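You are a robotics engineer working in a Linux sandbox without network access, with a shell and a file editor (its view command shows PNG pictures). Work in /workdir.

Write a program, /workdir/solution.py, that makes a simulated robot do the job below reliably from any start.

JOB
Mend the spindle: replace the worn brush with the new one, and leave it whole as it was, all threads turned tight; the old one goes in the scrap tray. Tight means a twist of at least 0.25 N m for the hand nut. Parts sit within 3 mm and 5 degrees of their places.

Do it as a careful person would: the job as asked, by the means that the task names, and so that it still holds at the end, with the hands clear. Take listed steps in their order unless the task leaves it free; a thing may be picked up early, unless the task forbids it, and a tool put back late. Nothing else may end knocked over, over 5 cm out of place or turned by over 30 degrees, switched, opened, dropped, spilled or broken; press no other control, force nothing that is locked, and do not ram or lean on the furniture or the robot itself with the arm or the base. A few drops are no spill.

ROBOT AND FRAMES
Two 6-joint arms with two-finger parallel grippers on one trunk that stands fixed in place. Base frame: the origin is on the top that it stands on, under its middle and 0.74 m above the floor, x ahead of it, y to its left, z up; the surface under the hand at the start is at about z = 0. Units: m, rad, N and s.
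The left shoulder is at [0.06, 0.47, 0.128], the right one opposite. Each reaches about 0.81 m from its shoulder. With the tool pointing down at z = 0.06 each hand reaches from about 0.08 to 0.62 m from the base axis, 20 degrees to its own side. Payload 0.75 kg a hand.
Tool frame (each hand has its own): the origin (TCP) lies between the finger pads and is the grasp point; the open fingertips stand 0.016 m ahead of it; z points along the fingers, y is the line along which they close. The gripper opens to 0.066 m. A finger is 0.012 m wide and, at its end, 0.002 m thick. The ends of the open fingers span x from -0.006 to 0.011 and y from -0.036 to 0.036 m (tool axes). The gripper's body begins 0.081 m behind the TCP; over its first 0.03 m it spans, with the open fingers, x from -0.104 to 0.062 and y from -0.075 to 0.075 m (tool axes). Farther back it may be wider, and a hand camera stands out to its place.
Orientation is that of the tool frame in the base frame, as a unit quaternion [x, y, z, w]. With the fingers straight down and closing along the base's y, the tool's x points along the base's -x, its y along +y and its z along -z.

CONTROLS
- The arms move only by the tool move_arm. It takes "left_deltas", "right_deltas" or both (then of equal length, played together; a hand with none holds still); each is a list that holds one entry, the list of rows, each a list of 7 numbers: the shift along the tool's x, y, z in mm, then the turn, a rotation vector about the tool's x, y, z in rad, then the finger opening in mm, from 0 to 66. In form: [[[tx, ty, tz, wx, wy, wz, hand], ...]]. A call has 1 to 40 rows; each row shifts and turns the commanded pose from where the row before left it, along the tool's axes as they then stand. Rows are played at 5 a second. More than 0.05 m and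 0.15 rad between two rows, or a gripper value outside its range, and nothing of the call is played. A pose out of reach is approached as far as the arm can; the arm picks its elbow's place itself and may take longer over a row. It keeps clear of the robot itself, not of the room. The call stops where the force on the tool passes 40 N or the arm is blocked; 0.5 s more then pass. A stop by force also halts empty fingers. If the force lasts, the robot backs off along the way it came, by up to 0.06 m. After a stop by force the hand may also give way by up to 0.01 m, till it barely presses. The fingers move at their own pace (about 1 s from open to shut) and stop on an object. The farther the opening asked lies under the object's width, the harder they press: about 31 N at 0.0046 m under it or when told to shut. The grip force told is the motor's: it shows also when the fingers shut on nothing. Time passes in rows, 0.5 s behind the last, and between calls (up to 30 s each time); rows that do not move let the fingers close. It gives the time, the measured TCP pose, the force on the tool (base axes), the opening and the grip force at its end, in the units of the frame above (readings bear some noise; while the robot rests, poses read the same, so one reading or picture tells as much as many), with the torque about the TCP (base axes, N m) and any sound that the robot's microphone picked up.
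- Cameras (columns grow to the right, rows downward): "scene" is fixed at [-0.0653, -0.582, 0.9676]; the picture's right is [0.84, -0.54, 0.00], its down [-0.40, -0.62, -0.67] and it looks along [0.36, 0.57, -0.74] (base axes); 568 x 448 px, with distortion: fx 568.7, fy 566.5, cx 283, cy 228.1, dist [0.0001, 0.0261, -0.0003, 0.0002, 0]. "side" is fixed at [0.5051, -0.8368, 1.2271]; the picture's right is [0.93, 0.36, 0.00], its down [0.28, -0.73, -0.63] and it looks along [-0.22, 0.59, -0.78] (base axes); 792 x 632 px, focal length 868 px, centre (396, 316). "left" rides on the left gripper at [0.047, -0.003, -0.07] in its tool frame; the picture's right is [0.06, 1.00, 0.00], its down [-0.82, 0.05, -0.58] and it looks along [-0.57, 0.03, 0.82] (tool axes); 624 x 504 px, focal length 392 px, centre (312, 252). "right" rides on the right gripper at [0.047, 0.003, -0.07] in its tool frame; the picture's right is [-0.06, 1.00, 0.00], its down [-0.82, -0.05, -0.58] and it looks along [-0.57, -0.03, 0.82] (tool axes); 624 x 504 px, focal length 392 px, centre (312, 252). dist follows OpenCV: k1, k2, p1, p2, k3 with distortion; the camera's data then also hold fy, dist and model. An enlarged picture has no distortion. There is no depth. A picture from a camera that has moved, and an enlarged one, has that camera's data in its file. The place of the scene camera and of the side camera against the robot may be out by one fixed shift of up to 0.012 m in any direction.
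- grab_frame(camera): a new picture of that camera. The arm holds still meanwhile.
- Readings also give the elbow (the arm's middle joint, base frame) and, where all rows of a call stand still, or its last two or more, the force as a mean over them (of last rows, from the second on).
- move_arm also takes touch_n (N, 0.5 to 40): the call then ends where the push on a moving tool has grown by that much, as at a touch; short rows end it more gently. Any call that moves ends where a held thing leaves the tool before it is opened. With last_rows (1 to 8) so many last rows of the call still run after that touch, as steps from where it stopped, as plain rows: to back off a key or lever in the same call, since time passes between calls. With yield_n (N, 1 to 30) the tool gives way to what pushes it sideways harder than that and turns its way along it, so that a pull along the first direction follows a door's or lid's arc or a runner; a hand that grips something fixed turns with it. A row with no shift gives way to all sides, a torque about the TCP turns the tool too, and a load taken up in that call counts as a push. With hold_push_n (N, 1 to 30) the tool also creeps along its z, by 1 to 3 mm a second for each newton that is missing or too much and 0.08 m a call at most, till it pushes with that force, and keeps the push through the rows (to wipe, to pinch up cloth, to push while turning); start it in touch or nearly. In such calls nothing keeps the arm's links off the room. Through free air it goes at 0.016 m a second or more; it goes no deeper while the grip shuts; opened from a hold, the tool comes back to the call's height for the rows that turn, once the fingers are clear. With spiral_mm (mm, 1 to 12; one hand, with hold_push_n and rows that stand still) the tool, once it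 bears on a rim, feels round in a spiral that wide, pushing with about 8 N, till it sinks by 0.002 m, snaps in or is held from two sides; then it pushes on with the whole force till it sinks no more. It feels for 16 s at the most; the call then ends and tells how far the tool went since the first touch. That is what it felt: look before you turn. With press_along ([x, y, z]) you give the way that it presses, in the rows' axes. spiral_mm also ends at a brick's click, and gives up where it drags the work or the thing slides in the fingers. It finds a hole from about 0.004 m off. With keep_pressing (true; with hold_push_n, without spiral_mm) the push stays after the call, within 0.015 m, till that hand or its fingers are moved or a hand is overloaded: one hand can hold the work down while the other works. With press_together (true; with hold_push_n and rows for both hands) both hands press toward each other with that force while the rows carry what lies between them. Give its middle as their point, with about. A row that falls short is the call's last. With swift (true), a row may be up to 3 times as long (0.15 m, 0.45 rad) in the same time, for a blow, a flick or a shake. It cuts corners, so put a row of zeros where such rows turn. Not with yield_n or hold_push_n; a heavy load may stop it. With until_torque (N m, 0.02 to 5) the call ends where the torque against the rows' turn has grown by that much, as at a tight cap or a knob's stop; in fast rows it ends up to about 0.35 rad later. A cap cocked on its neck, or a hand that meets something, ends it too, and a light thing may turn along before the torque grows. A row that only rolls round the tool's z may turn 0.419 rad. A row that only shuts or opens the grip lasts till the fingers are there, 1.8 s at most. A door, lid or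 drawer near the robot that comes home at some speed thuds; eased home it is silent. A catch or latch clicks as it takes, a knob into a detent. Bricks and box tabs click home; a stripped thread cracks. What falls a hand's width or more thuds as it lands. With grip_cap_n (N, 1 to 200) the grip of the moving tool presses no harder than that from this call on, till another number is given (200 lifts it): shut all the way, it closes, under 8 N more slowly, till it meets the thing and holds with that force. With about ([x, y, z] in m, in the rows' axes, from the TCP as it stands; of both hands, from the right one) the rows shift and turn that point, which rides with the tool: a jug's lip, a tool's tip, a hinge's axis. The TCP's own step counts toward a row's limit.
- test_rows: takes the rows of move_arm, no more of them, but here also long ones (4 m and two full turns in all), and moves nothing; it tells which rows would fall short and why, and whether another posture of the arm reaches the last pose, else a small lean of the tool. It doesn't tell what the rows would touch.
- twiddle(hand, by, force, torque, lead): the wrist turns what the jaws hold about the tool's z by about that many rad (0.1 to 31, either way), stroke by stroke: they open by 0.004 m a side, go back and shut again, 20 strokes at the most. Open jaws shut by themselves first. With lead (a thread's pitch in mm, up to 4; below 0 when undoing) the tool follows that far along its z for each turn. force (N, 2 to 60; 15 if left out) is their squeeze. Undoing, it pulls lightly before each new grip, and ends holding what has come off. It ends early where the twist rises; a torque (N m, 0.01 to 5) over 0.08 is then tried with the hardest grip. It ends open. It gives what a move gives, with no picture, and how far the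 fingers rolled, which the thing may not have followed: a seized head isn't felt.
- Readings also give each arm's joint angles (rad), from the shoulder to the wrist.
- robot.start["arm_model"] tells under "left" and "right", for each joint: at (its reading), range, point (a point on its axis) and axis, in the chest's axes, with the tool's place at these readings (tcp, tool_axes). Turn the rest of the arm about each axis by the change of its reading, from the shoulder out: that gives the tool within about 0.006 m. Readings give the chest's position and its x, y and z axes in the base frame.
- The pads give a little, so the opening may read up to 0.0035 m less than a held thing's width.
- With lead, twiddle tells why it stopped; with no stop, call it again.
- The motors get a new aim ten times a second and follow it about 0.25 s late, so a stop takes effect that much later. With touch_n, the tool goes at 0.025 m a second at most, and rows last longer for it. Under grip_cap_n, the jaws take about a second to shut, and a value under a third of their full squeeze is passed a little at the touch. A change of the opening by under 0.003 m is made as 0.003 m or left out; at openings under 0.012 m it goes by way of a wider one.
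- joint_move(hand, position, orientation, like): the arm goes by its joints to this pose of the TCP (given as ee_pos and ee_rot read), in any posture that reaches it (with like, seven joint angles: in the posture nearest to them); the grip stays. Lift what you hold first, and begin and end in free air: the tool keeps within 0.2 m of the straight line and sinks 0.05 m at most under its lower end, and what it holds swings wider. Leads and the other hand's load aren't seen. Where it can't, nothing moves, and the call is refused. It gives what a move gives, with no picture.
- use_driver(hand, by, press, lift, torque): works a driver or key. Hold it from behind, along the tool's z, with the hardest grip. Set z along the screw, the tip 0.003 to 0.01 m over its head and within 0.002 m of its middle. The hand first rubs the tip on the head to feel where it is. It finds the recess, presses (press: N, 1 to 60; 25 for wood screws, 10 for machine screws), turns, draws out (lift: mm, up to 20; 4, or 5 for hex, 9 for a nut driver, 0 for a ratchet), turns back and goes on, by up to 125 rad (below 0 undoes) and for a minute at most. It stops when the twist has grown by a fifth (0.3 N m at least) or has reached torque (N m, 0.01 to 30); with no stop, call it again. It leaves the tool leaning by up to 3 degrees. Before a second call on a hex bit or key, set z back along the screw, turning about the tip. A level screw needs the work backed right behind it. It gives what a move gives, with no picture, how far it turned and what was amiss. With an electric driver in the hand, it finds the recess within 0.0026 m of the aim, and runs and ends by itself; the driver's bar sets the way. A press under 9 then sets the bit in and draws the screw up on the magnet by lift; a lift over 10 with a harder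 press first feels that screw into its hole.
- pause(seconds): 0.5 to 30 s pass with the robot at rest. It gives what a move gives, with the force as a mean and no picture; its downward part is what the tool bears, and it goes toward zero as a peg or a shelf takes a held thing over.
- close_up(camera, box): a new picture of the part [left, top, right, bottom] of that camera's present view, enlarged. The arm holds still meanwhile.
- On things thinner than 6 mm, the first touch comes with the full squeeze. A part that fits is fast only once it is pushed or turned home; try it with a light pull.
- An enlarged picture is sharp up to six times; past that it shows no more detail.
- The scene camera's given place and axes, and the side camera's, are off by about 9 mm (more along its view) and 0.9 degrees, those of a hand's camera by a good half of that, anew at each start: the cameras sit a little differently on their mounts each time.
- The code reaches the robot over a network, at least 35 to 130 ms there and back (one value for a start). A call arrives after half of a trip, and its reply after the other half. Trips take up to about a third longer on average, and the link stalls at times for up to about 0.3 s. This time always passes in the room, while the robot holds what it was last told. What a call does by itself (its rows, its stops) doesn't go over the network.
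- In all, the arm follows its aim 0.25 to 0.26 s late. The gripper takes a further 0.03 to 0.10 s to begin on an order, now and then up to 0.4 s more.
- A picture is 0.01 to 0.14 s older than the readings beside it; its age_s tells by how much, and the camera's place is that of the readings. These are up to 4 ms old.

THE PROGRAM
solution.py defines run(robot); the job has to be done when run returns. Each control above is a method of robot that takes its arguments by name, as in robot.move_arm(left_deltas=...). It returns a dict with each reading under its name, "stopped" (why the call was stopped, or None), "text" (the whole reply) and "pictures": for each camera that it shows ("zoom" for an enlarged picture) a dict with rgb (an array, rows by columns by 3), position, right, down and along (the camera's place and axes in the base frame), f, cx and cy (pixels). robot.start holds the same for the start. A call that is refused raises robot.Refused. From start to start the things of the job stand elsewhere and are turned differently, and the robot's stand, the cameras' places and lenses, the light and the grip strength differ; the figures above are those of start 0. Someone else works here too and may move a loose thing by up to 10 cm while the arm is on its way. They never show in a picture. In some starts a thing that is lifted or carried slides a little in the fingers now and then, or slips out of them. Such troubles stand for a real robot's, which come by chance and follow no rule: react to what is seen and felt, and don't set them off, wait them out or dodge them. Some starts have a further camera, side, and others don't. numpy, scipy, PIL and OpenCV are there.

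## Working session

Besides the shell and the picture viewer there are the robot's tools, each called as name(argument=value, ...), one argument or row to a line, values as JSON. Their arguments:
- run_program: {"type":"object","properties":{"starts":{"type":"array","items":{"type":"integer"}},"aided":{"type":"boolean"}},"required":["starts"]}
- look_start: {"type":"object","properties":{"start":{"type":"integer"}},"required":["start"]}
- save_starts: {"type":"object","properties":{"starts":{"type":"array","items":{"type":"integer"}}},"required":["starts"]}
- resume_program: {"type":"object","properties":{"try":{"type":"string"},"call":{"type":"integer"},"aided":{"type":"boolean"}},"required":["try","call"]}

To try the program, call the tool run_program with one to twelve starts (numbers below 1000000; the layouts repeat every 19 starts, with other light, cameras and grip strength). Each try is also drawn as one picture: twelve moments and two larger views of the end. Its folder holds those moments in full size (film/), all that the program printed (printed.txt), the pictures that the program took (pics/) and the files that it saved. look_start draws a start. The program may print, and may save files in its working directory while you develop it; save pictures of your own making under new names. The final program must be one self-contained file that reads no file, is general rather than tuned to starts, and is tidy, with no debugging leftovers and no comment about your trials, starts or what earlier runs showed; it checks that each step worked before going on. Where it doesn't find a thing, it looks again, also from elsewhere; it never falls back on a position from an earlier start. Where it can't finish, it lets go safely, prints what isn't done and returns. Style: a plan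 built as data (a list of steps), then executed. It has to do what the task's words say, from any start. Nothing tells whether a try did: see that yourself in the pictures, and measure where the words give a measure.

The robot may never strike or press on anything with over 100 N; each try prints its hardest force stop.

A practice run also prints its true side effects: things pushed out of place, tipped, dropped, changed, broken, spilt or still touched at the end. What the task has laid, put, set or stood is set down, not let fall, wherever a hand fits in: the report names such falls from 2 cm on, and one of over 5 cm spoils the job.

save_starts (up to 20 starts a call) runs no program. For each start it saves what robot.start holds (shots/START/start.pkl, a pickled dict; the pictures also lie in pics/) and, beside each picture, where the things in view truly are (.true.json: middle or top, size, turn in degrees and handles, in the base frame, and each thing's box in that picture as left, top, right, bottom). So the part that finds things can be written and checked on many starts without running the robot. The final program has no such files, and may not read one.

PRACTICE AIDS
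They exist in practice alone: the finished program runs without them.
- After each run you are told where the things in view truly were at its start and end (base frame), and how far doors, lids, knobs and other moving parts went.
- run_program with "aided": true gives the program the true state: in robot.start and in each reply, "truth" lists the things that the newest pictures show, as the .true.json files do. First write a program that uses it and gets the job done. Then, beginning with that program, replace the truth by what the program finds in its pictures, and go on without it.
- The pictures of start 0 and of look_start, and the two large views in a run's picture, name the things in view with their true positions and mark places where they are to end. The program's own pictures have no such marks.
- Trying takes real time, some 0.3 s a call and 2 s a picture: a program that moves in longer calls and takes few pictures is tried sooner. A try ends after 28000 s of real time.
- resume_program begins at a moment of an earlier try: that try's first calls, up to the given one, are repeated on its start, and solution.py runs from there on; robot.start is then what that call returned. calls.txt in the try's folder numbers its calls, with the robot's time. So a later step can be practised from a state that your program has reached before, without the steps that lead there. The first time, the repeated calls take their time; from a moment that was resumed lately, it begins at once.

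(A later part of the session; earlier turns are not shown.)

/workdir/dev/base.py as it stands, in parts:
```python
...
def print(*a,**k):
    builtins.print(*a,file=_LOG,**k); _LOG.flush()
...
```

View /workdir/tmp/a.jpg

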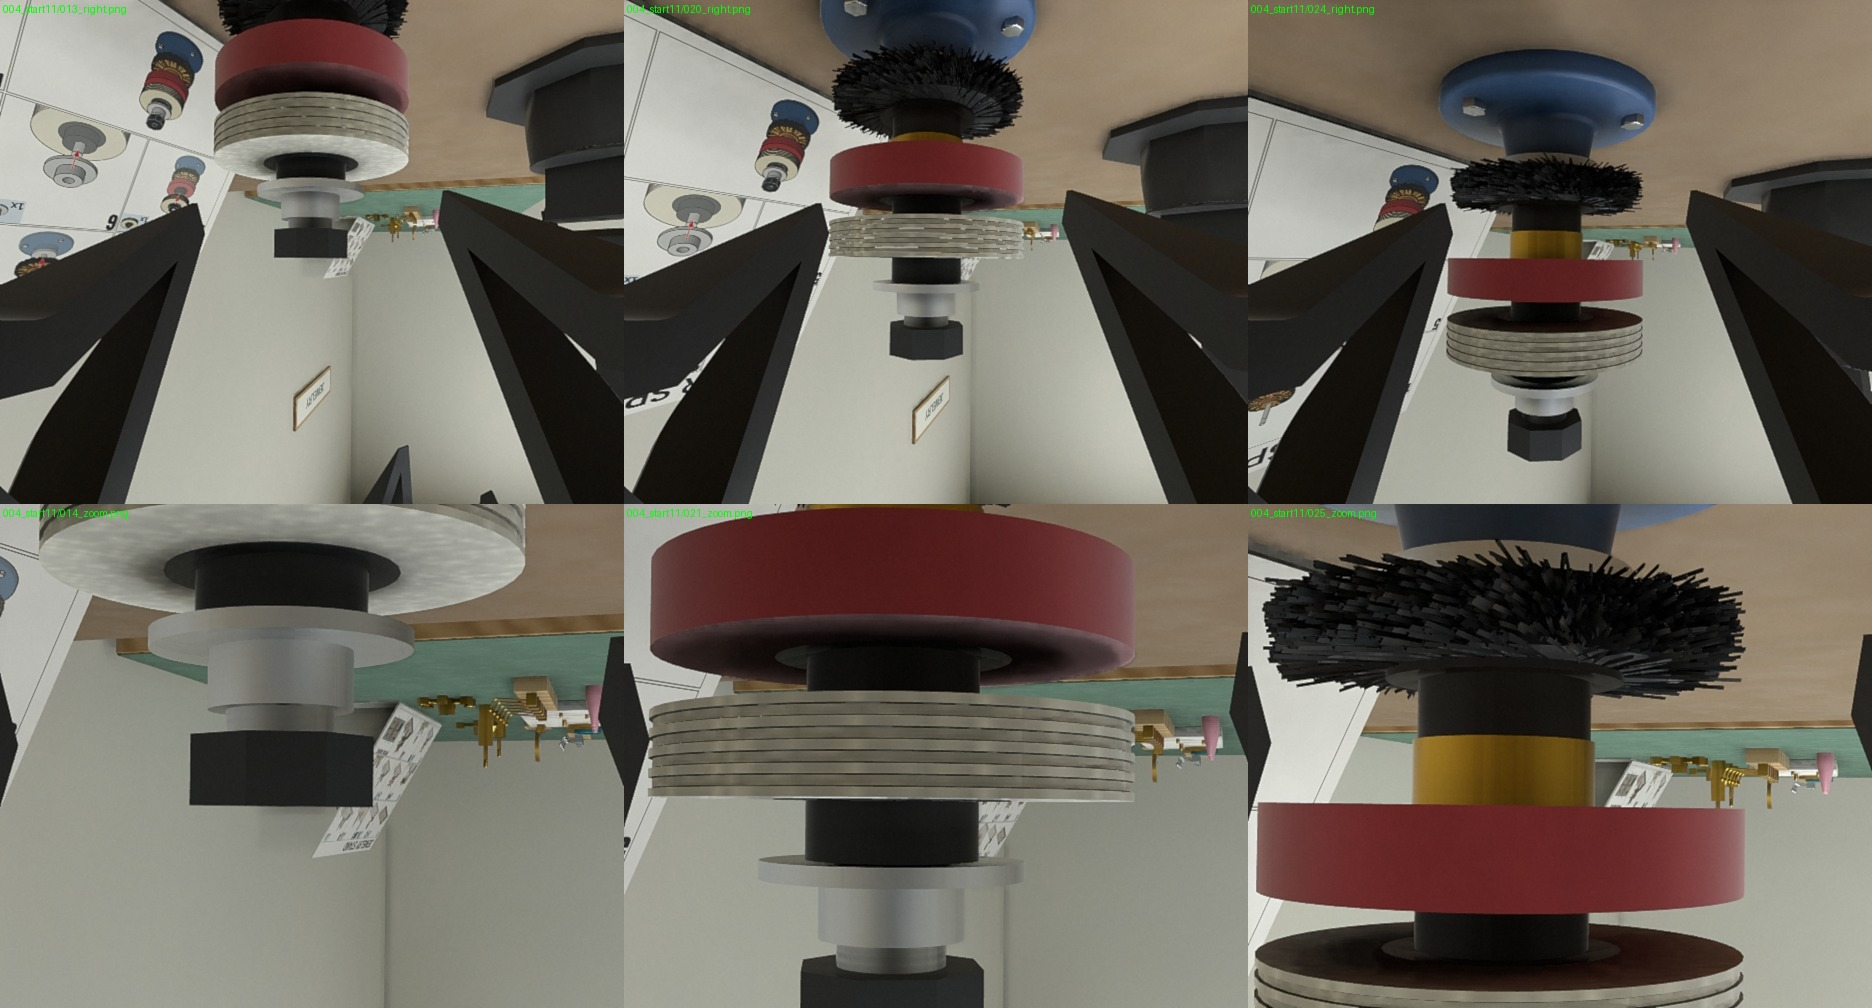

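View /workdir/tmp/b.jpg

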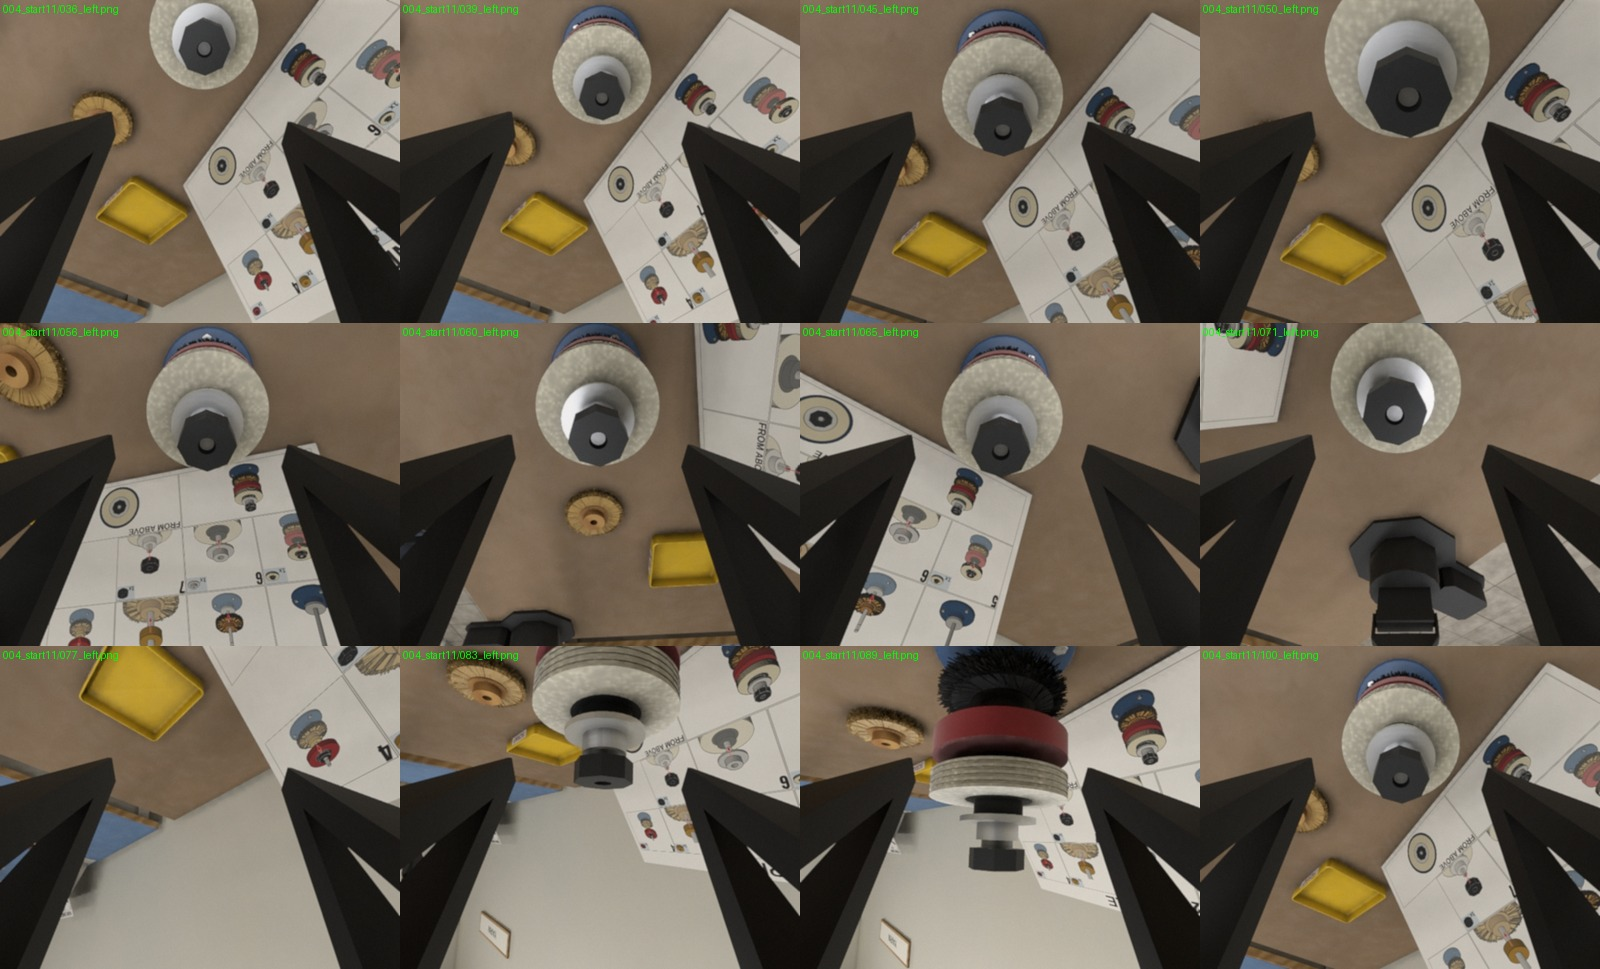

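```bash
cd /workdir; cat > dev/fit0.py <<'EOF'
import numpy as np, cv2, pickle
from scipy.spatial.transform import Rotation as Rot
from scipy.optimize import least_squares
from scipy.ndimage import map_coordinates
np.set_printoptions(precision=4, suppress=True, linewidth=200)
G0=dict(rw=51,hw=18,rh=18,rs=19,rf=29,hf=4,rfh=16,rc=12,hc=6,rn=21,zn=185,rm=51,hm=18,rwa=25,rhole=6,rshaft=5,zs=181.,z0=85.,z1=116.,z2=147.,z3=164.,zsp=71.)
def cyls(g):
    return np.array([(g['rh'],58,g['zsp']),(g['rs'],g['zsp'],g['z0']),(g['rw'],g['z0'],g['z0']+g['hw']),(g['rh'],g['z0']+g['hw'],g['z1']),(g['rm'],g['z1'],g['z1']+g['hm']),(g['rh'],g['z1']+g['hm'],g['z2']),(g['rf'],g['z2'],g['z2']+g['hf']),(g['rfh'],g['z2']+g['hf'],g['z3']),(g['rc'],g['z3'],g['z3']+g['hc'])])/1000
def points(g,C):
    P=[];T=[];K=[]
    for k,(r,a,b) in enumerate(cyls(g)):
        t=np.linspace(0,2*np.pi,120 if r>0.04 else 60,endpoint=False)
        for z in (a,b):
            P.append(np.c_[r*np.cos(t),r*np.sin(t),0*t+z]);T.append(np.c_[-np.sin(t),np.cos(t),0*t]);K+= [k]*len(t)
        d=np.hypot(*C[:2]); a0=np.arctan2(C[1],C[0]); da=np.arccos(min(1,r/max(d,1e-6)))
        zz=np.linspace(a,b,12)[1:-1]
        for s in (-1,1):
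            P.append(np.c_[0*zz+r*np.cos(a0+s*da),0*zz+r*np.sin(a0+s*da),zz]);T.append(np.tile([0,0,1.],(len(zz),1)));K+=[k if d>r*1.05 else -9]*len(zz)
    c=np.array([[np.cos(i*np.pi/4),np.sin(i*np.pi/4),0] for i in range(9)])*g['rn']/1000
    u=np.linspace(0.1,0.9,9)[:,None]
    for i in range(8):
        P.append(c[i]*(1-u)+c[i+1]*u+[0,0,g['zn']/1000]);T.append(np.tile((c[i+1]-c[i])/np.linalg.norm(c[i+1]-c[i]),(9,1)));K+=[-1]*9
    t=np.linspace(0,2*np.pi,30,endpoint=False)
    return np.vstack(P),np.vstack(T),np.array(K)
def hidden(P,C,cy):
    D=C-P; out=np.zeros(len(P),bool)
    A=D[:,0]**2+D[:,1]**2+1e-12;B=P[:,0]*D[:,0]+P[:,1]*D[:,1]
    for r,a,b in cy:
        r=r-0.0002;a=a+0.00005;b=b-0.00005
        disc=B*B-A*(P[:,0]**2+P[:,1]**2-r*r); s=np.sqrt(np.maximum(disc,0))
        t0,t1=(-B-s)/A,(-B+s)/A
        dz=np.where(np.abs(D[:,2])<1e-9,1e-9,D[:,2]); za,zb=(a-P[:,2])/dz,(b-P[:,2])/dz
        out|=(disc>0)&(np.maximum(np.maximum(t0,np.minimum(za,zb)),0)<np.minimum(np.minimum(t1,np.maximum(za,zb)),1))
    return out
def pr(pic,C,M,P):
    d=(P-C)@M; return np.c_[pic['cx']+pic['f']*d[:,0]/d[:,2],pic['cy']+pic['f']*d[:,1]/d[:,2]]
def axes(pic):
    M=np.c_[pic['right'],pic['down'],pic['along']]; return Rot.from_matrix(M).as_matrix()
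def grads(pic):
    if 'G' not in pic:
        I=np.sqrt(cv2.GaussianBlur(pic['rgb'].astype(np.float32),(0,0),0.8)+4)
        pic['G']=I
    return pic['G']
def search(pic,uv,n,w):
    I=grads(pic); s=np.arange(-w-1,w+1.01,0.5)
    xy=uv[:,None]+s[None,:,None]*n[:,None]-OFF
    V=cv2.remap(I,xy[...,0].astype(np.float32),xy[...,1].astype(np.float32),cv2.INTER_LINEAR,borderMode=cv2.BORDER_REPLICATE)
    g=np.linalg.norm(V[:,2:]-V[:,:-2],axis=2); s=s[1:-1]
    pk=(g[:,1:-1]>=g[:,:-2])&(g[:,1:-1]>g[:,2:])
    sc=np.where(pk,np.minimum(g[:,1:-1],1.5)*np.exp(-(s[1:-1]/w)**2),0); i=sc.argmax(1)+1; k=np.arange(len(g))
    a,b,c=g[k,i-1],g[k,i],g[k,i+1]; off=0.25*(a-c)/np.minimum(a-2*b+c,-1e-6)
    return s[i]+off,(sc.max(1)>0)&(b>0.25)
OFF=0.5
def visible(pic,g,C,M):
    P,T,K=points(g,C); cy=np.vstack([cyls(g),[g['rn']*0.92/1000,(g['z3']+g['hc'])/1000,g['zn']/1000],[0.05,0.04,0.058]])
    uv=pr(pic,C,M,P); t=pr(pic,C,M,P+T*1e-4)-uv; n=np.c_[t[:,1],-t[:,0]]; n/=np.linalg.norm(n,axis=1)[:,None]+1e-12
    H,W=pic['rgb'].shape[:2]
    ok=(K!=-9)&~hidden(P,C,cy)&(uv[:,0]>3)&(uv[:,0]<W-3)&(uv[:,1]>3)&(uv[:,1]<H-3)
    return np.where(ok)[0],uv[ok],n[ok]
def coarse(pic,g,C,M,rad=60):
    I=grads(pic); gx=cv2.Sobel(I,cv2.CV_32F,1,0)/8; gy=cv2.Sobel(I,cv2.CV_32F,0,1)/8
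    best=(-1,)
    for dz in (-0.016,-0.008,0,0.008,0.016):
      for side in (-0.012,0,0.012):
        C1=C+M[:,2]*dz+M[:,1]*side
        idx,uv,n=visible(pic,g,C1,M); acc=0
        pad=rad+2
        ang=np.round(np.arctan2(n[:,1],n[:,0])%np.pi/np.pi*12).astype(int)%12
        if 'O' not in pic: pic['O']=[np.pad(cv2.GaussianBlur(np.minimum(np.linalg.norm(gx*np.cos(a*np.pi/12)+gy*np.sin(a*np.pi/12),axis=2),0.6),(0,0),1.5),pad) for a in range(12)]
        for (u,v),a in zip(uv.astype(int),ang): acc=acc+pic['O'][a][v+2:v+2*rad+3,u+2:u+2*rad+3]
        j=np.unravel_index(acc.argmax(),acc.shape)
        if acc.max()/len(uv)>best[0]: best=(acc.max()/len(uv),C1,uv.mean(0),np.array([j[1]-rad,j[0]-rad]))
    _,C1,m,d=best
    a=np.r_[m-[pic['cx'],pic['cy']],pic['f']];b=np.r_[m+d-[pic['cx'],pic['cy']],pic['f']]
    return C1,M@Rot.align_vectors([a],[b])[0].as_matrix()
def refine(pics,g,C,M,free=(),ws=(8,6,4,3,2,2)):
    g=dict(g)
    for w in ws:
        obs=[]
        for pic in pics:
            idx,uv,n=visible(pic,g,C,M); d,ok=search(pic,uv,n,w*(pic['f']/pics[0]['f'])**0.7); obs.append((pic,idx[ok],uv[ok]+d[ok,None]*n[ok],n[ok]))
        def un(x):
            g1=dict(g); g1.update({k:g[k]+x[6+i] for i,k in enumerate(free)}); return g1,C+x[:3]/1000,M@Rot.from_rotvec(x[3:6]/100).as_matrix()
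        def res(x):
            g1,C1,M1=un(x); P=points(g1,C1)[0]
            return np.concatenate([((pr(p,C1,M1,P[i])-q)*n).sum(1) for p,i,q,n in obs]+[x*0.03])
        s=least_squares(res,np.zeros(6+len(free)),loss='cauchy',f_scale=max(0.4,w/6)); g,C,M=un(s.x)
    return g,C,M,np.median(np.abs(s.fun))
def draw(pic,g,C,M,k=2):
    im=cv2.resize(pic['rgb'],None,fx=k,fy=k,interpolation=cv2.INTER_CUBIC); idx,uv,n=visible(pic,g,C,M)
    for u in uv: cv2.circle(im,tuple(np.round((u*k-0.5)*16).astype(int)),16,(0,255,0),-1,cv2.LINE_AA,4)
    return im
if __name__=='__main__':
    D=pickle.load(open('runs/004_start11/shots.pkl','rb')); S=np.array([0.28,0.2,0]); ims=[]
    sh=D['shots']; groups=[sh[0:2],sh[2:4],sh[4:6]]+[[s] for s in sh[6:]]
    for k,gr in enumerate(groups):
        if k==11: continue
        pics=[s['pic'] for s in gr]; C0=pics[0]['position']-S; M0=axes(pics[0])
        C,M=coarse(pics[0],G0,C0,M0); g,C,M,e=refine(pics,G0,C,M,ws=(8,8,6,6,4,3,2,2))
        s=gr[0]; dR=M@M0.T; tcp=C+S+dR@(s['p']-pics[0]['position'])
        print(k,s['q'],'dC',np.round((C-C0)*1000,1),'dTCP',np.round((tcp-s['p'])*1000,1),'rot tool',np.round(np.degrees(s['R'].T@Rot.from_matrix(dR).as_rotvec()),2),round(e,2))
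        if k<3:
            g,C,M,e=refine(pics,G0,C,M,free=[x for x in G0 if x not in('z0','rw','zs','rhole','rshaft','rwa')],ws=(3,2,2)); print({a:round(float(b),1) for a,b in g.items()},e)
        ims.append(cv2.resize(draw(pics[0],g,C,M)[:700,274:974],(450,450),interpolation=cv2.INTER_AREA))
    cv2.imwrite('tmp/a.jpg',np.vstack([np.hstack(ims[i:i+4]) for i in (0,4,8)])[...,::-1])
EOF
python3 dev/fit0.py
```

```text
0 [ 1.255  0.274  0.     1.625 -0.012  0.283  0.019] dC [-27.4  -3.   -4.4] dTCP [-21.2  -5.7  -6.6] rot tool [ 5.89  1.81 -0.17] 0.55
{'rw': 51.0, 'hw': 18.0, 'rh': 18.2, 'rs': 19.0, 'rf': 28.6, 'hf': 4.1, 'rfh': 15.7, 'rc': 11.6, 'hc': 7.2, 'rn': 21.0, 'zn': 183.8, 'rm': 51.2, 'hm': 17.9, 'rwa': 25.0, 'rhole': 6.0, 'rshaft': 5.0, 'zs': 181.0, 'z0': 85.0, 'z1': 115.6, 'z2': 146.4, 'z3': 163.3, 'zsp': 71.0} 0.25771646087341027
1 [1.255 0.335 0.    1.712 0.    0.134 0.005] dC [-43.    4.1  -5.9] dTCP [-31.9  -1.   -7.5] rot tool [9.03 1.44 2.23] 0.46
{'rw': 51.0, 'hw': 17.6, 'rh': 18.5, 'rs': 19.2, 'rf': 28.3, 'hf': 4.0, 'rfh': 15.7, 'rc': 11.8, 'hc': 5.8, 'rn': 21.5, 'zn': 182.6, 'rm': 51.0, 'hm': 17.5, 'rwa': 25.0, 'rhole': 6.0, 'rshaft': 5.0, 'zs': 181.0, 'z0': 85.0, 'z1': 115.3, 'z2': 145.7, 'z3': 162.6, 'zsp': 70.8} 0.2807343780962806
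2 [ 1.253  0.421  0.     1.765 -0.065 -0.003  0.063] dC [ 0.7 -8.6 12.5] dTCP [-5.4 -6.7 16.4] rot tool [-3.38 -2.83 -3.19] 0.96
{'rw': 51.0, 'hw': 18.0, 'rh': 18.7, 'rs': 19.5, 'rf': 29.7, 'hf': 2.8, 'rfh': 15.9, 'rc': 14.6, 'hc': 5.5, 'rn': 21.0, 'zn': 185.9, 'rm': 50.6, 'hm': 18.7, 'rwa': 25.0, 'rhole': 6.0, 'rshaft': 5.0, 'zs': 181.0, 'z0': 85.0, 'z1': 116.4, 'z2': 147.5, 'z3': 164.2, 'zsp': 70.2} 0.7466088596506316
3 [0.887 0.031 0.    1.189 0.    1.923 0.002] dC [ 2.5 -4.4 -0.4] dTCP [ 2.2 -4.7 -0.4] rot tool [ 0.27 -0.01  0.07] 0.34
4 [ 0.888 -0.113  0.     1.358  0.     1.902 -0.002] dC [ 2.   1.6 -5.2] dTCP [ 0.9 -1.8 -3.9] rot tool [-0.03 -1.5   3.46] 0.34
5 [ 0.888 -0.162  0.     1.614  0.     1.689 -0.002] dC [ 0.4 -4.9 -1.9] dTCP [ 0.5 -5.6 -1.5] rot tool [-0.53 -0.49  1.15] 0.44
6 [ 0.887 -0.031  0.     1.607  0.002  1.567 -0.002] dC [-0.5 -0.3  0. ] dTCP [-0.4 -1.9  0.9] rot tool [ 0.6  -1.03  0.2 ] 0.51
7 [ 0.951 -0.098  0.     1.543  0.002  1.689  0.864] dC [-0.7 -9.8 -2.4] dTCP [-0.2 -5.6 -1.9] rot tool [ 1.   -0.74 -6.55] 0.41
8 [ 0.819 -0.098  0.     1.541  0.002  1.698 -0.869] dC [-0.5 -2.8 -3.3] dTCP [-0.6 -4.1 -2.4] rot tool [-1.22 -1.01  1.71] 0.39
9 [ 0.974 -0.021  0.     1.454  0.     1.71   1.684] dC [ 2.7 -5.9 -2.6] dTCP [ 0.3 -4.2 -2.8] rot tool [ 1.01  0.13 -4.91] 0.41
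10 [ 0.888 -0.017  0.     1.452 -0.002  1.702  3.06 ] dC [-6.6  0.4  2.6] dTCP [-4.7 -1.9  0.6] rot tool [0.13 2.42 0.1 ] 0.24
12 [ 0.887 -0.831  0.     2.487  0.003  0.689 -0.003] dC [3.4 0.7 1.6] dTCP [ 1.3 -1.6  3.6] rot tool [ 1.1  -1.39  2.02] 0.5
13 [ 0.876 -0.869  0.     2.71   0.009  0.503 -0.017] dC [ 0.2 -0.9  3.9] dTCP [-0.7 -2.   5.5] rot tool [ 0.49 -1.12  0.87] 0.55
14 [ 0.887 -0.171  0.     1.611 -0.003  1.703  0.   ] dC [ 1.7  0.7 -3.8] dTCP [ 1.3 -2.  -2.6] rot tool [ 0.33 -1.44  1.85] 0.49
```

View /workdir/tmp/a.jpg

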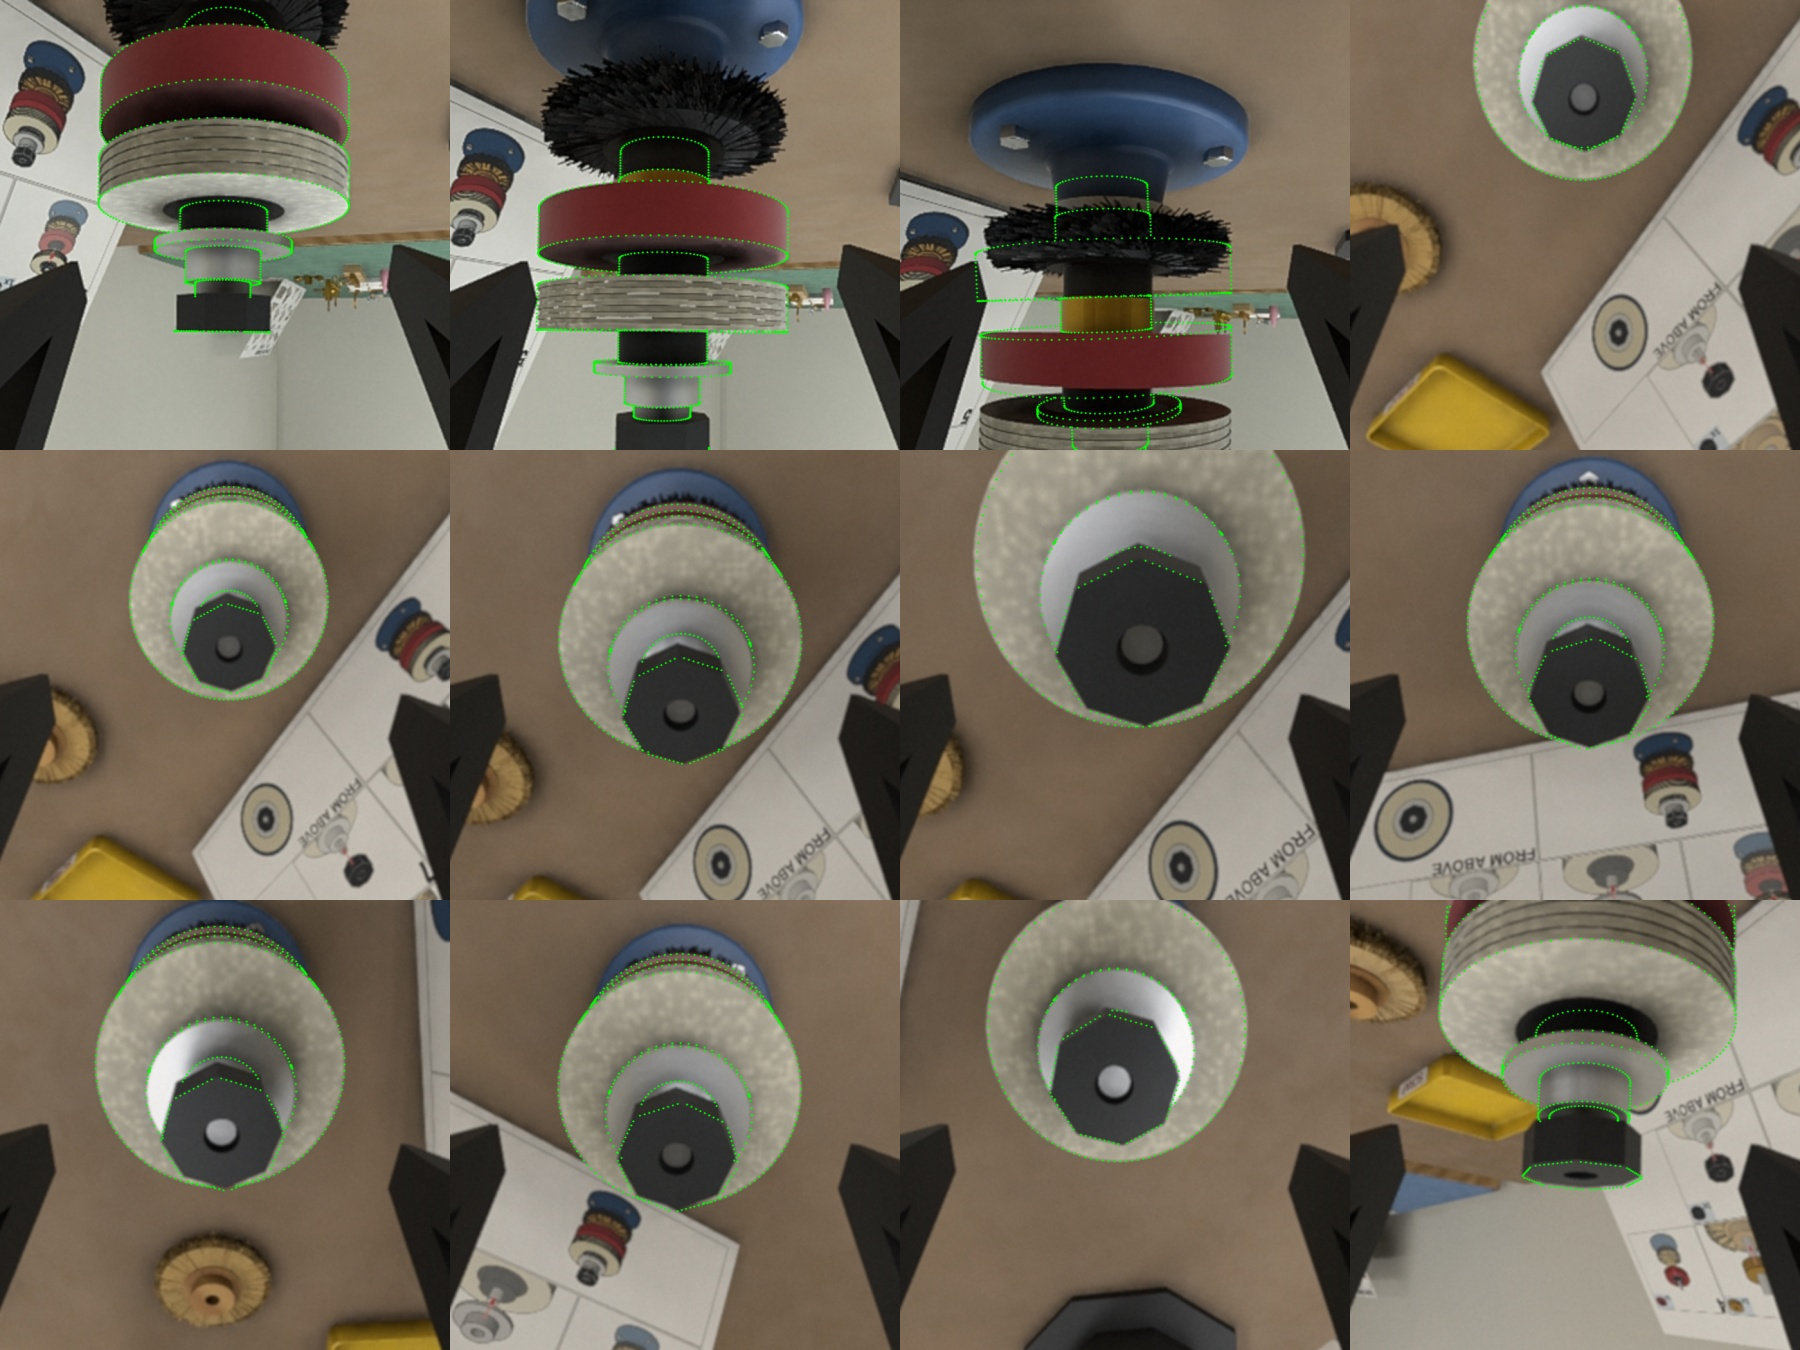

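```bash
cd /workdir; python3 -c "
import cv2,numpy as np
ims=[]
for f in ['runs/003_start3/pics/124_left.png','runs/003_start3/pics/128_left.png']:
    im=cv2.imread(f)[130:504].astype(np.float32)/255
    im=(np.clip(im*2.5,0,1)**0.7*255).astype(np.uint8)
    im=cv2.resize(im,None,fx=2.4,fy=2.4,interpolation=cv2.INTER_CUBIC)
    ims.append(im)
cv2.imwrite('tmp/a.jpg',np.vstack(ims)[:1500])
"
```

```text
(no output)
```

View /workdir/tmp/a.jpg

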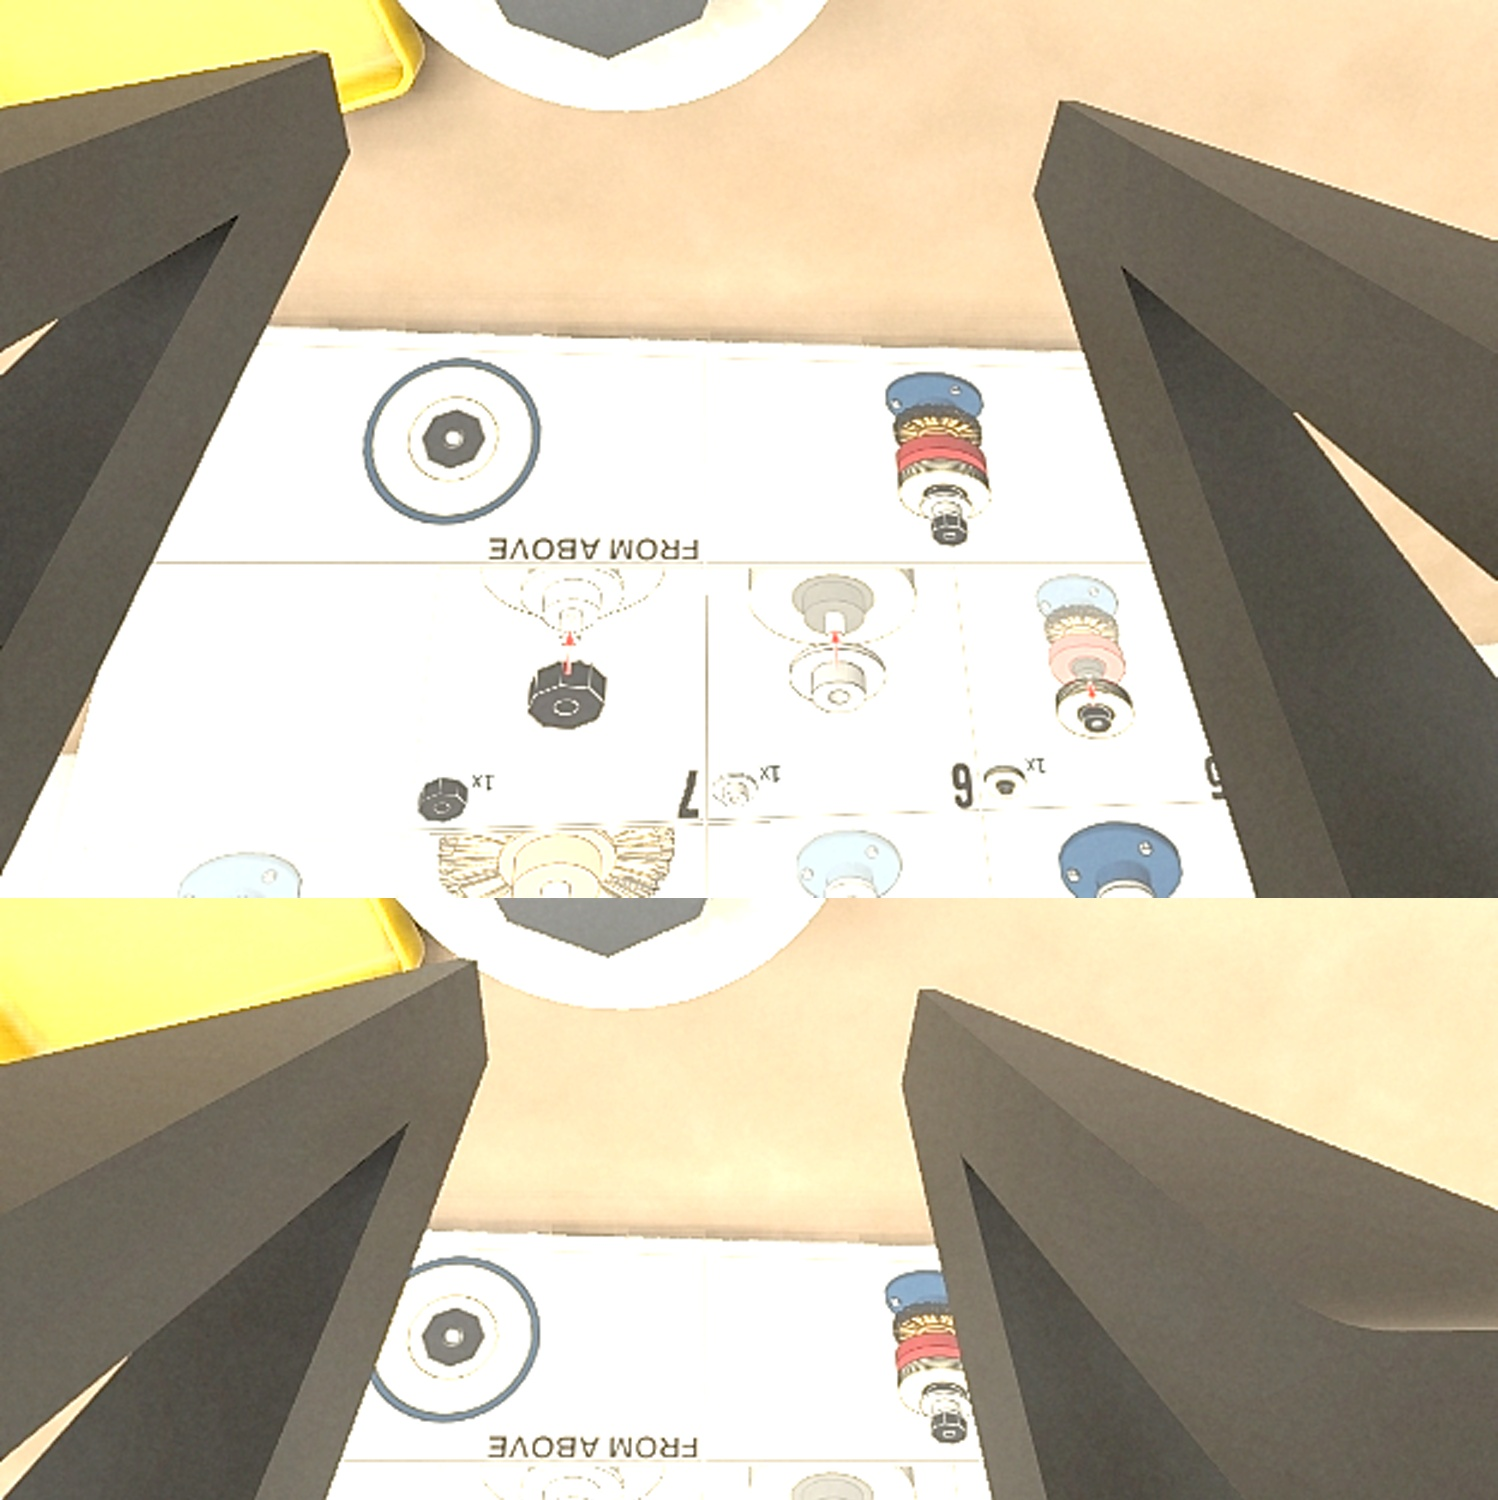

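```bash
cd /workdir; cat > dev/fing0.py <<'EOF'
import sys; sys.path.insert(0,'dev')
from fit0 import *
import json
from PIL import Image
def mount(d,side,pic):
    R=Rot.from_quat(d[side+'_ee_rot']).as_matrix(); p=np.array(d[side+'_ee_pos'])
    return R.T@(pic['position']-p), R.T@axes(pic)
items=[]; ms={'left':[],'right':[]}
for s in range(19):
    d=pickle.load(open(f'shots/{s}/start.pkl','rb'))
    for side in ms:
        pic=d['pictures'][side]; C,M=mount(d,side,pic); ms[side].append(np.r_[C*1000,np.degrees(Rot.from_matrix(M).as_rotvec()),pic['f'],pic['cx'],pic['cy']])
        items.append(dict(side=side,C=C,M=M,pics=[(pic,d[side+'_opening'])]))
for side in ms: print(side,np.mean(ms[side],0),np.std(ms[side],0))
it=items[6]
for n,o in zip([126,128,131,133],[0.0499,0.04,0.0301,0.0198]):
    pic=json.load(open(f'runs/003_start3/pics/{n}_left.json')); pic['rgb']=np.array(Image.open(f'runs/003_start3/pics/{n}_left.png').convert('RGB')); it['pics'].append((pic,o))
F0=np.array([6,16,-6,16,-22,-35,2,16,20,-30,0.])
def fpts(F,o):
    xa,za,xb,zb,xc,zc,t,xd,yd,zd,y0=F/1000; P=[];T=[]
    for sg in (-1,1):
        m=np.array([1,sg,1]); h=o/2+y0
        A=np.array([xa,h,za]);B=np.array([xb,h,zb]);Cc=np.array([xc,h,zc]);A2=A+[0,t,0];Dd=np.array([xd,h+yd,zd])
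        for a,b,n in ((A,B,14),(B,Cc,30),(A2,Dd,30),(A,A2,2)):
            u=np.linspace(0,1,n+2)[1:-1,None]; P.append((a*(1-u)+b*u)*m); T.append(np.tile((b-a)*m/np.linalg.norm(b-a),(n,1)))
    return np.vstack(P),np.vstack(T)
def fvis(pic,o,F,C,M):
    P,T=fpts(F,o); uv=pr(pic,C,M,P); t=pr(pic,C,M,P+T*1e-4)-uv; n=np.c_[t[:,1],-t[:,0]]; n/=np.linalg.norm(n,axis=1)[:,None]
    ok=(uv[:,0]>3)&(uv[:,0]<621)&(uv[:,1]>3)&(uv[:,1]<500); return np.where(ok)[0],uv[ok],n[ok]
def corners(pic):
    g=cv2.GaussianBlur(pic['rgb'].max(2),(0,0),1.0); out=[]
    thr=0.5*(np.median(g[330:360,60:90].ravel().tolist()+g[340:370,520:550].ravel().tolist())+np.percentile(g[150:300,250:380],15))
    m=(g<thr).astype(np.uint8); m=cv2.morphologyEx(m,cv2.MORPH_OPEN,np.ones((5,5)))
    return m
# rough start from hand-read pixels of one picture
it=items[6]; pic=it['pics'][0][0]
px=np.array([[328,53],[350,152],[0,875],[318,51],[0,106],[1061,101],[1034,194],[1255,895],[1075,101],[1497,240]])/2.4+[0,130]
def r0(x):
    xa,za,xb,zb,xc,zc,t,xd,yd,zd=x[:10]/1000; C=it['C']+x[10:13]/1000; out=[]
    for k,sg in enumerate((-1,1)):
        P=np.array([[xa,.033,za],[xb,.033,zb],[xc,.033,zc],[xa,.033+t,za],[xd,.033+yd,zd]])*[1,sg,1]; uv=pr(pic,C,it['M'],P); q=px[5*k:5*k+5]
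        cr=lambda a,b,c:((b-a)[0]*(c-a)[1]-(b-a)[1]*(c-a)[0])/np.linalg.norm(b-a)
        out+=[*(uv[[0,1,3]]-q[[0,1,3]]).ravel(),cr(uv[1],uv[2],q[2]),cr(uv[3],uv[4],q[4])]
    return np.r_[out,(x[:10]-F0[:10])*[1,1,1,1,.01,1,1,.01,.01,1],x[10:]*0.05]
s=least_squares(r0,np.r_[F0[:10],0,0,0]); print(s.x,s.fun[:16]); F=np.r_[s.x[:10],0]
for it in items:
    pic,o=it['pics'][0]; I=grads(pic).sum(2); best=(-1e9,)
    # dark inside, bright outside
    for dz in np.arange(-12,13,3):
      for dx in np.arange(-12,13,1.):
        for dy in np.arange(-10,11,1.):
            C=it['C']+it['M']@np.array([dy,dx,dz])/1000
            if 'PT' not in it:
                P,T=fpts(F,o); it['PT']=P; idx,uv,n=fvis(pic,o,F,it['C'],it['M']); it['idx']=idx; it['n']=n
            uv=pr(pic,C,it['M'],it['PT'][it['idx']]); n=it['n']
            a=np.clip((uv+4*n).astype(int),0,[623,503]);b=np.clip((uv-4*n).astype(int),0,[623,503])
            sc=np.minimum(np.abs(I[a[:,1],a[:,0]]-I[b[:,1],b[:,0]]),8).mean()
            if sc>best[0]: best=(sc,C)
    it['x']=np.r_[(best[1]-it['C'])*1000,0,0,0]
pose=lambda it,x:(it['C']+x[:3]/1000,it['M']@Rot.from_rotvec(np.radians(x[3:])).as_matrix())
from scipy.sparse import lil_matrix
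for w in (7,5,3,2,2):
    obs=[]
    for k,it in enumerate(items):
        C,M=pose(it,it['x'])
        for pic,o in it['pics']:
            idx,uv,n=fvis(pic,o,F,C,M); d,ok=search(pic,uv,n,w); obs.append((k,pic,o,idx[ok],uv[ok]+d[ok,None]*n[ok],n[ok]))
    def res(x):
        out=[]; cache={}
        for k,pic,o,i,q,n in obs:
            if o not in cache: cache[o]=fpts(x[:11],o)[0]
            C,M=pose(items[k],x[11+6*k:17+6*k]); out.append(((pr(pic,C,M,cache[o][i])-q)*n).sum(1))
        X=x[11:].reshape(-1,6); out.append((X/[3,3,3,.3,.3,.3]*0.3).ravel()); out.append([x[5]+35,x[9]+30])
        return np.concatenate(out)
    x0=np.r_[F,np.concatenate([it['x'] for it in items])]
    Sp=lil_matrix((len(res(x0)),len(x0))); Sp[:,:11]=1; r=0
    for k,pic,o,i,q,n in obs: Sp[r:r+len(i),11+6*k:17+6*k]=1; r+=len(i)
    for j in range(len(x0)-11): Sp[r+j,11+j]=1
    from scipy.optimize._numdiff import approx_derivative
    x=x0
    for _ in range(5):
        f=res(x); J=approx_derivative(res,x,method='2-point',abs_step=1e-4,sparsity=Sp).toarray(); wt=1/(1+(f/max(.4,w/5))**2); wt[r:]=1
        x=x-np.linalg.solve(J.T@(J*wt[:,None])+1e-6*np.eye(len(x)),J.T@(wt*f))
    F=x[:11]
    for k,it in enumerate(items): it['x']=x[11+6*k:17+6*k]
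    print(w,F,np.median(np.abs(f[:r])))
X=np.array([it['x'] for it in items]); print(np.round(X[:12],2)); print(X[::2].mean(0),X[1::2].mean(0),X.std(0))
r=0
print([round(float(np.median(np.abs(f[sum(len(o[3]) for o in obs[:j]):][:len(obs[j][3])]))),2) for j in range(len(obs))])
EOF
time python3 dev/fing0.py
```

```text
left [ 48.2829  -4.3112 -70.0966 -28.0819 -26.4523  83.6095 392.     312.     252.    ] [0.1739 0.1196 0.1593 0.0696 0.051  0.0611 0.     0.     0.    ]
right [ 46.6567   2.4382 -70.1563 -26.853  -28.5512  90.203  392.     312.     252.    ] [0.6019 0.1899 0.9309 0.0481 0.0602 0.0672 0.     0.     0.    ]
[  5.023   15.7882  -4.9989  16.1975 -15.018  -35.0001   1.1019  20.3838  -4.3642 -29.9996 -10.1101   6.6049   5.5836] [ 0.605   1.0615  0.6889  1.2863 -0.4697  1.5972 -0.5979  0.0062  0.7418 -1.5907  0.7763 -1.0315 -0.126  -1.3088 -0.7391  0.0036]
7 [  7.3893  13.8681  -2.604   13.9673  -8.7505 -26.1753   1.6336  26.3757  -4.7091 -37.5904   0.099 ] 0.28505776664966653
5 [  7.6321  16.5133  -2.3308  16.5998 -10.7734 -35.3437   1.716   24.1153  -2.2687 -29.4013   0.0968] 0.26398282780091253
3 [  7.8102  14.4843  -2.163   14.5946 -10.701  -36.4856   1.4367  20.2765   6.4996 -27.6179  -0.0126] 0.14531977469519486
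2 [  7.7354  16.6138  -2.2276  16.7232 -10.833  -34.8606   1.5518  20.2901  11.3904 -30.0387   0.0118] 0.1344219501641855
2 [  7.6867  16.9407  -2.2981  17.0543 -10.9711 -35.0191   1.5388  19.9091  12.7565 -29.9551   0.0631] 0.1340094025713727
[[-6.25 -0.85 11.07 -0.81 -0.59  0.12]
 [ 2.49  0.73  2.42  0.21  0.3   0.09]
 [ 0.68  0.5  -0.19  0.56 -0.49 -0.19]
 [-4.1  -4.43  5.75 -1.   -0.85 -0.28]
 [-0.72  2.65 -0.87  0.29 -0.52 -0.16]
 [-0.84 -0.05  0.98 -0.41  0.21  0.61]
 [-6.23  6.96  6.77 -0.72 -0.1  -0.47]
 [ 3.36 -1.89 -3.35  0.65 -0.54 -0.19]
 [ 0.18  4.87  2.62  0.17  0.49 -0.17]
 [-1.05 -4.04  0.99  0.55 -0.87 -0.12]
 [-2.09  1.03  7.62 -0.1   0.18  0.33]
 [ 0.63 -3.36  2.72 -0.02 -0.29  0.03]]
[-0.1925  1.9017 -0.2128  0.1247 -0.3412 -0.0864] [ 0.1925 -1.3741  0.077  -0.1068 -0.0638  0.0439] [3.5183 3.021  4.5707 0.6606 0.5822 0.305 ]
[0.21, 0.09, 0.1, 0.3, 0.13, 0.09, 0.47, 0.2, 0.25, 0.58, 0.29, 0.11, 0.13, 0.09, 0.15, 0.11, 0.12, 0.08, 0.13, 0.15, 0.17, 0.22, 0.15, 0.11, 0.12, 0.09, 0.17, 0.21, 0.13, 0.12, 0.16, 0.08, 0.16, 0.16, 0.11, 0.1, 0.14, 0.1, 0.11, 0.08, 0.14, 0.08]
real	0m10.203s
user	0m11.533s
sys	0m0.368s
```

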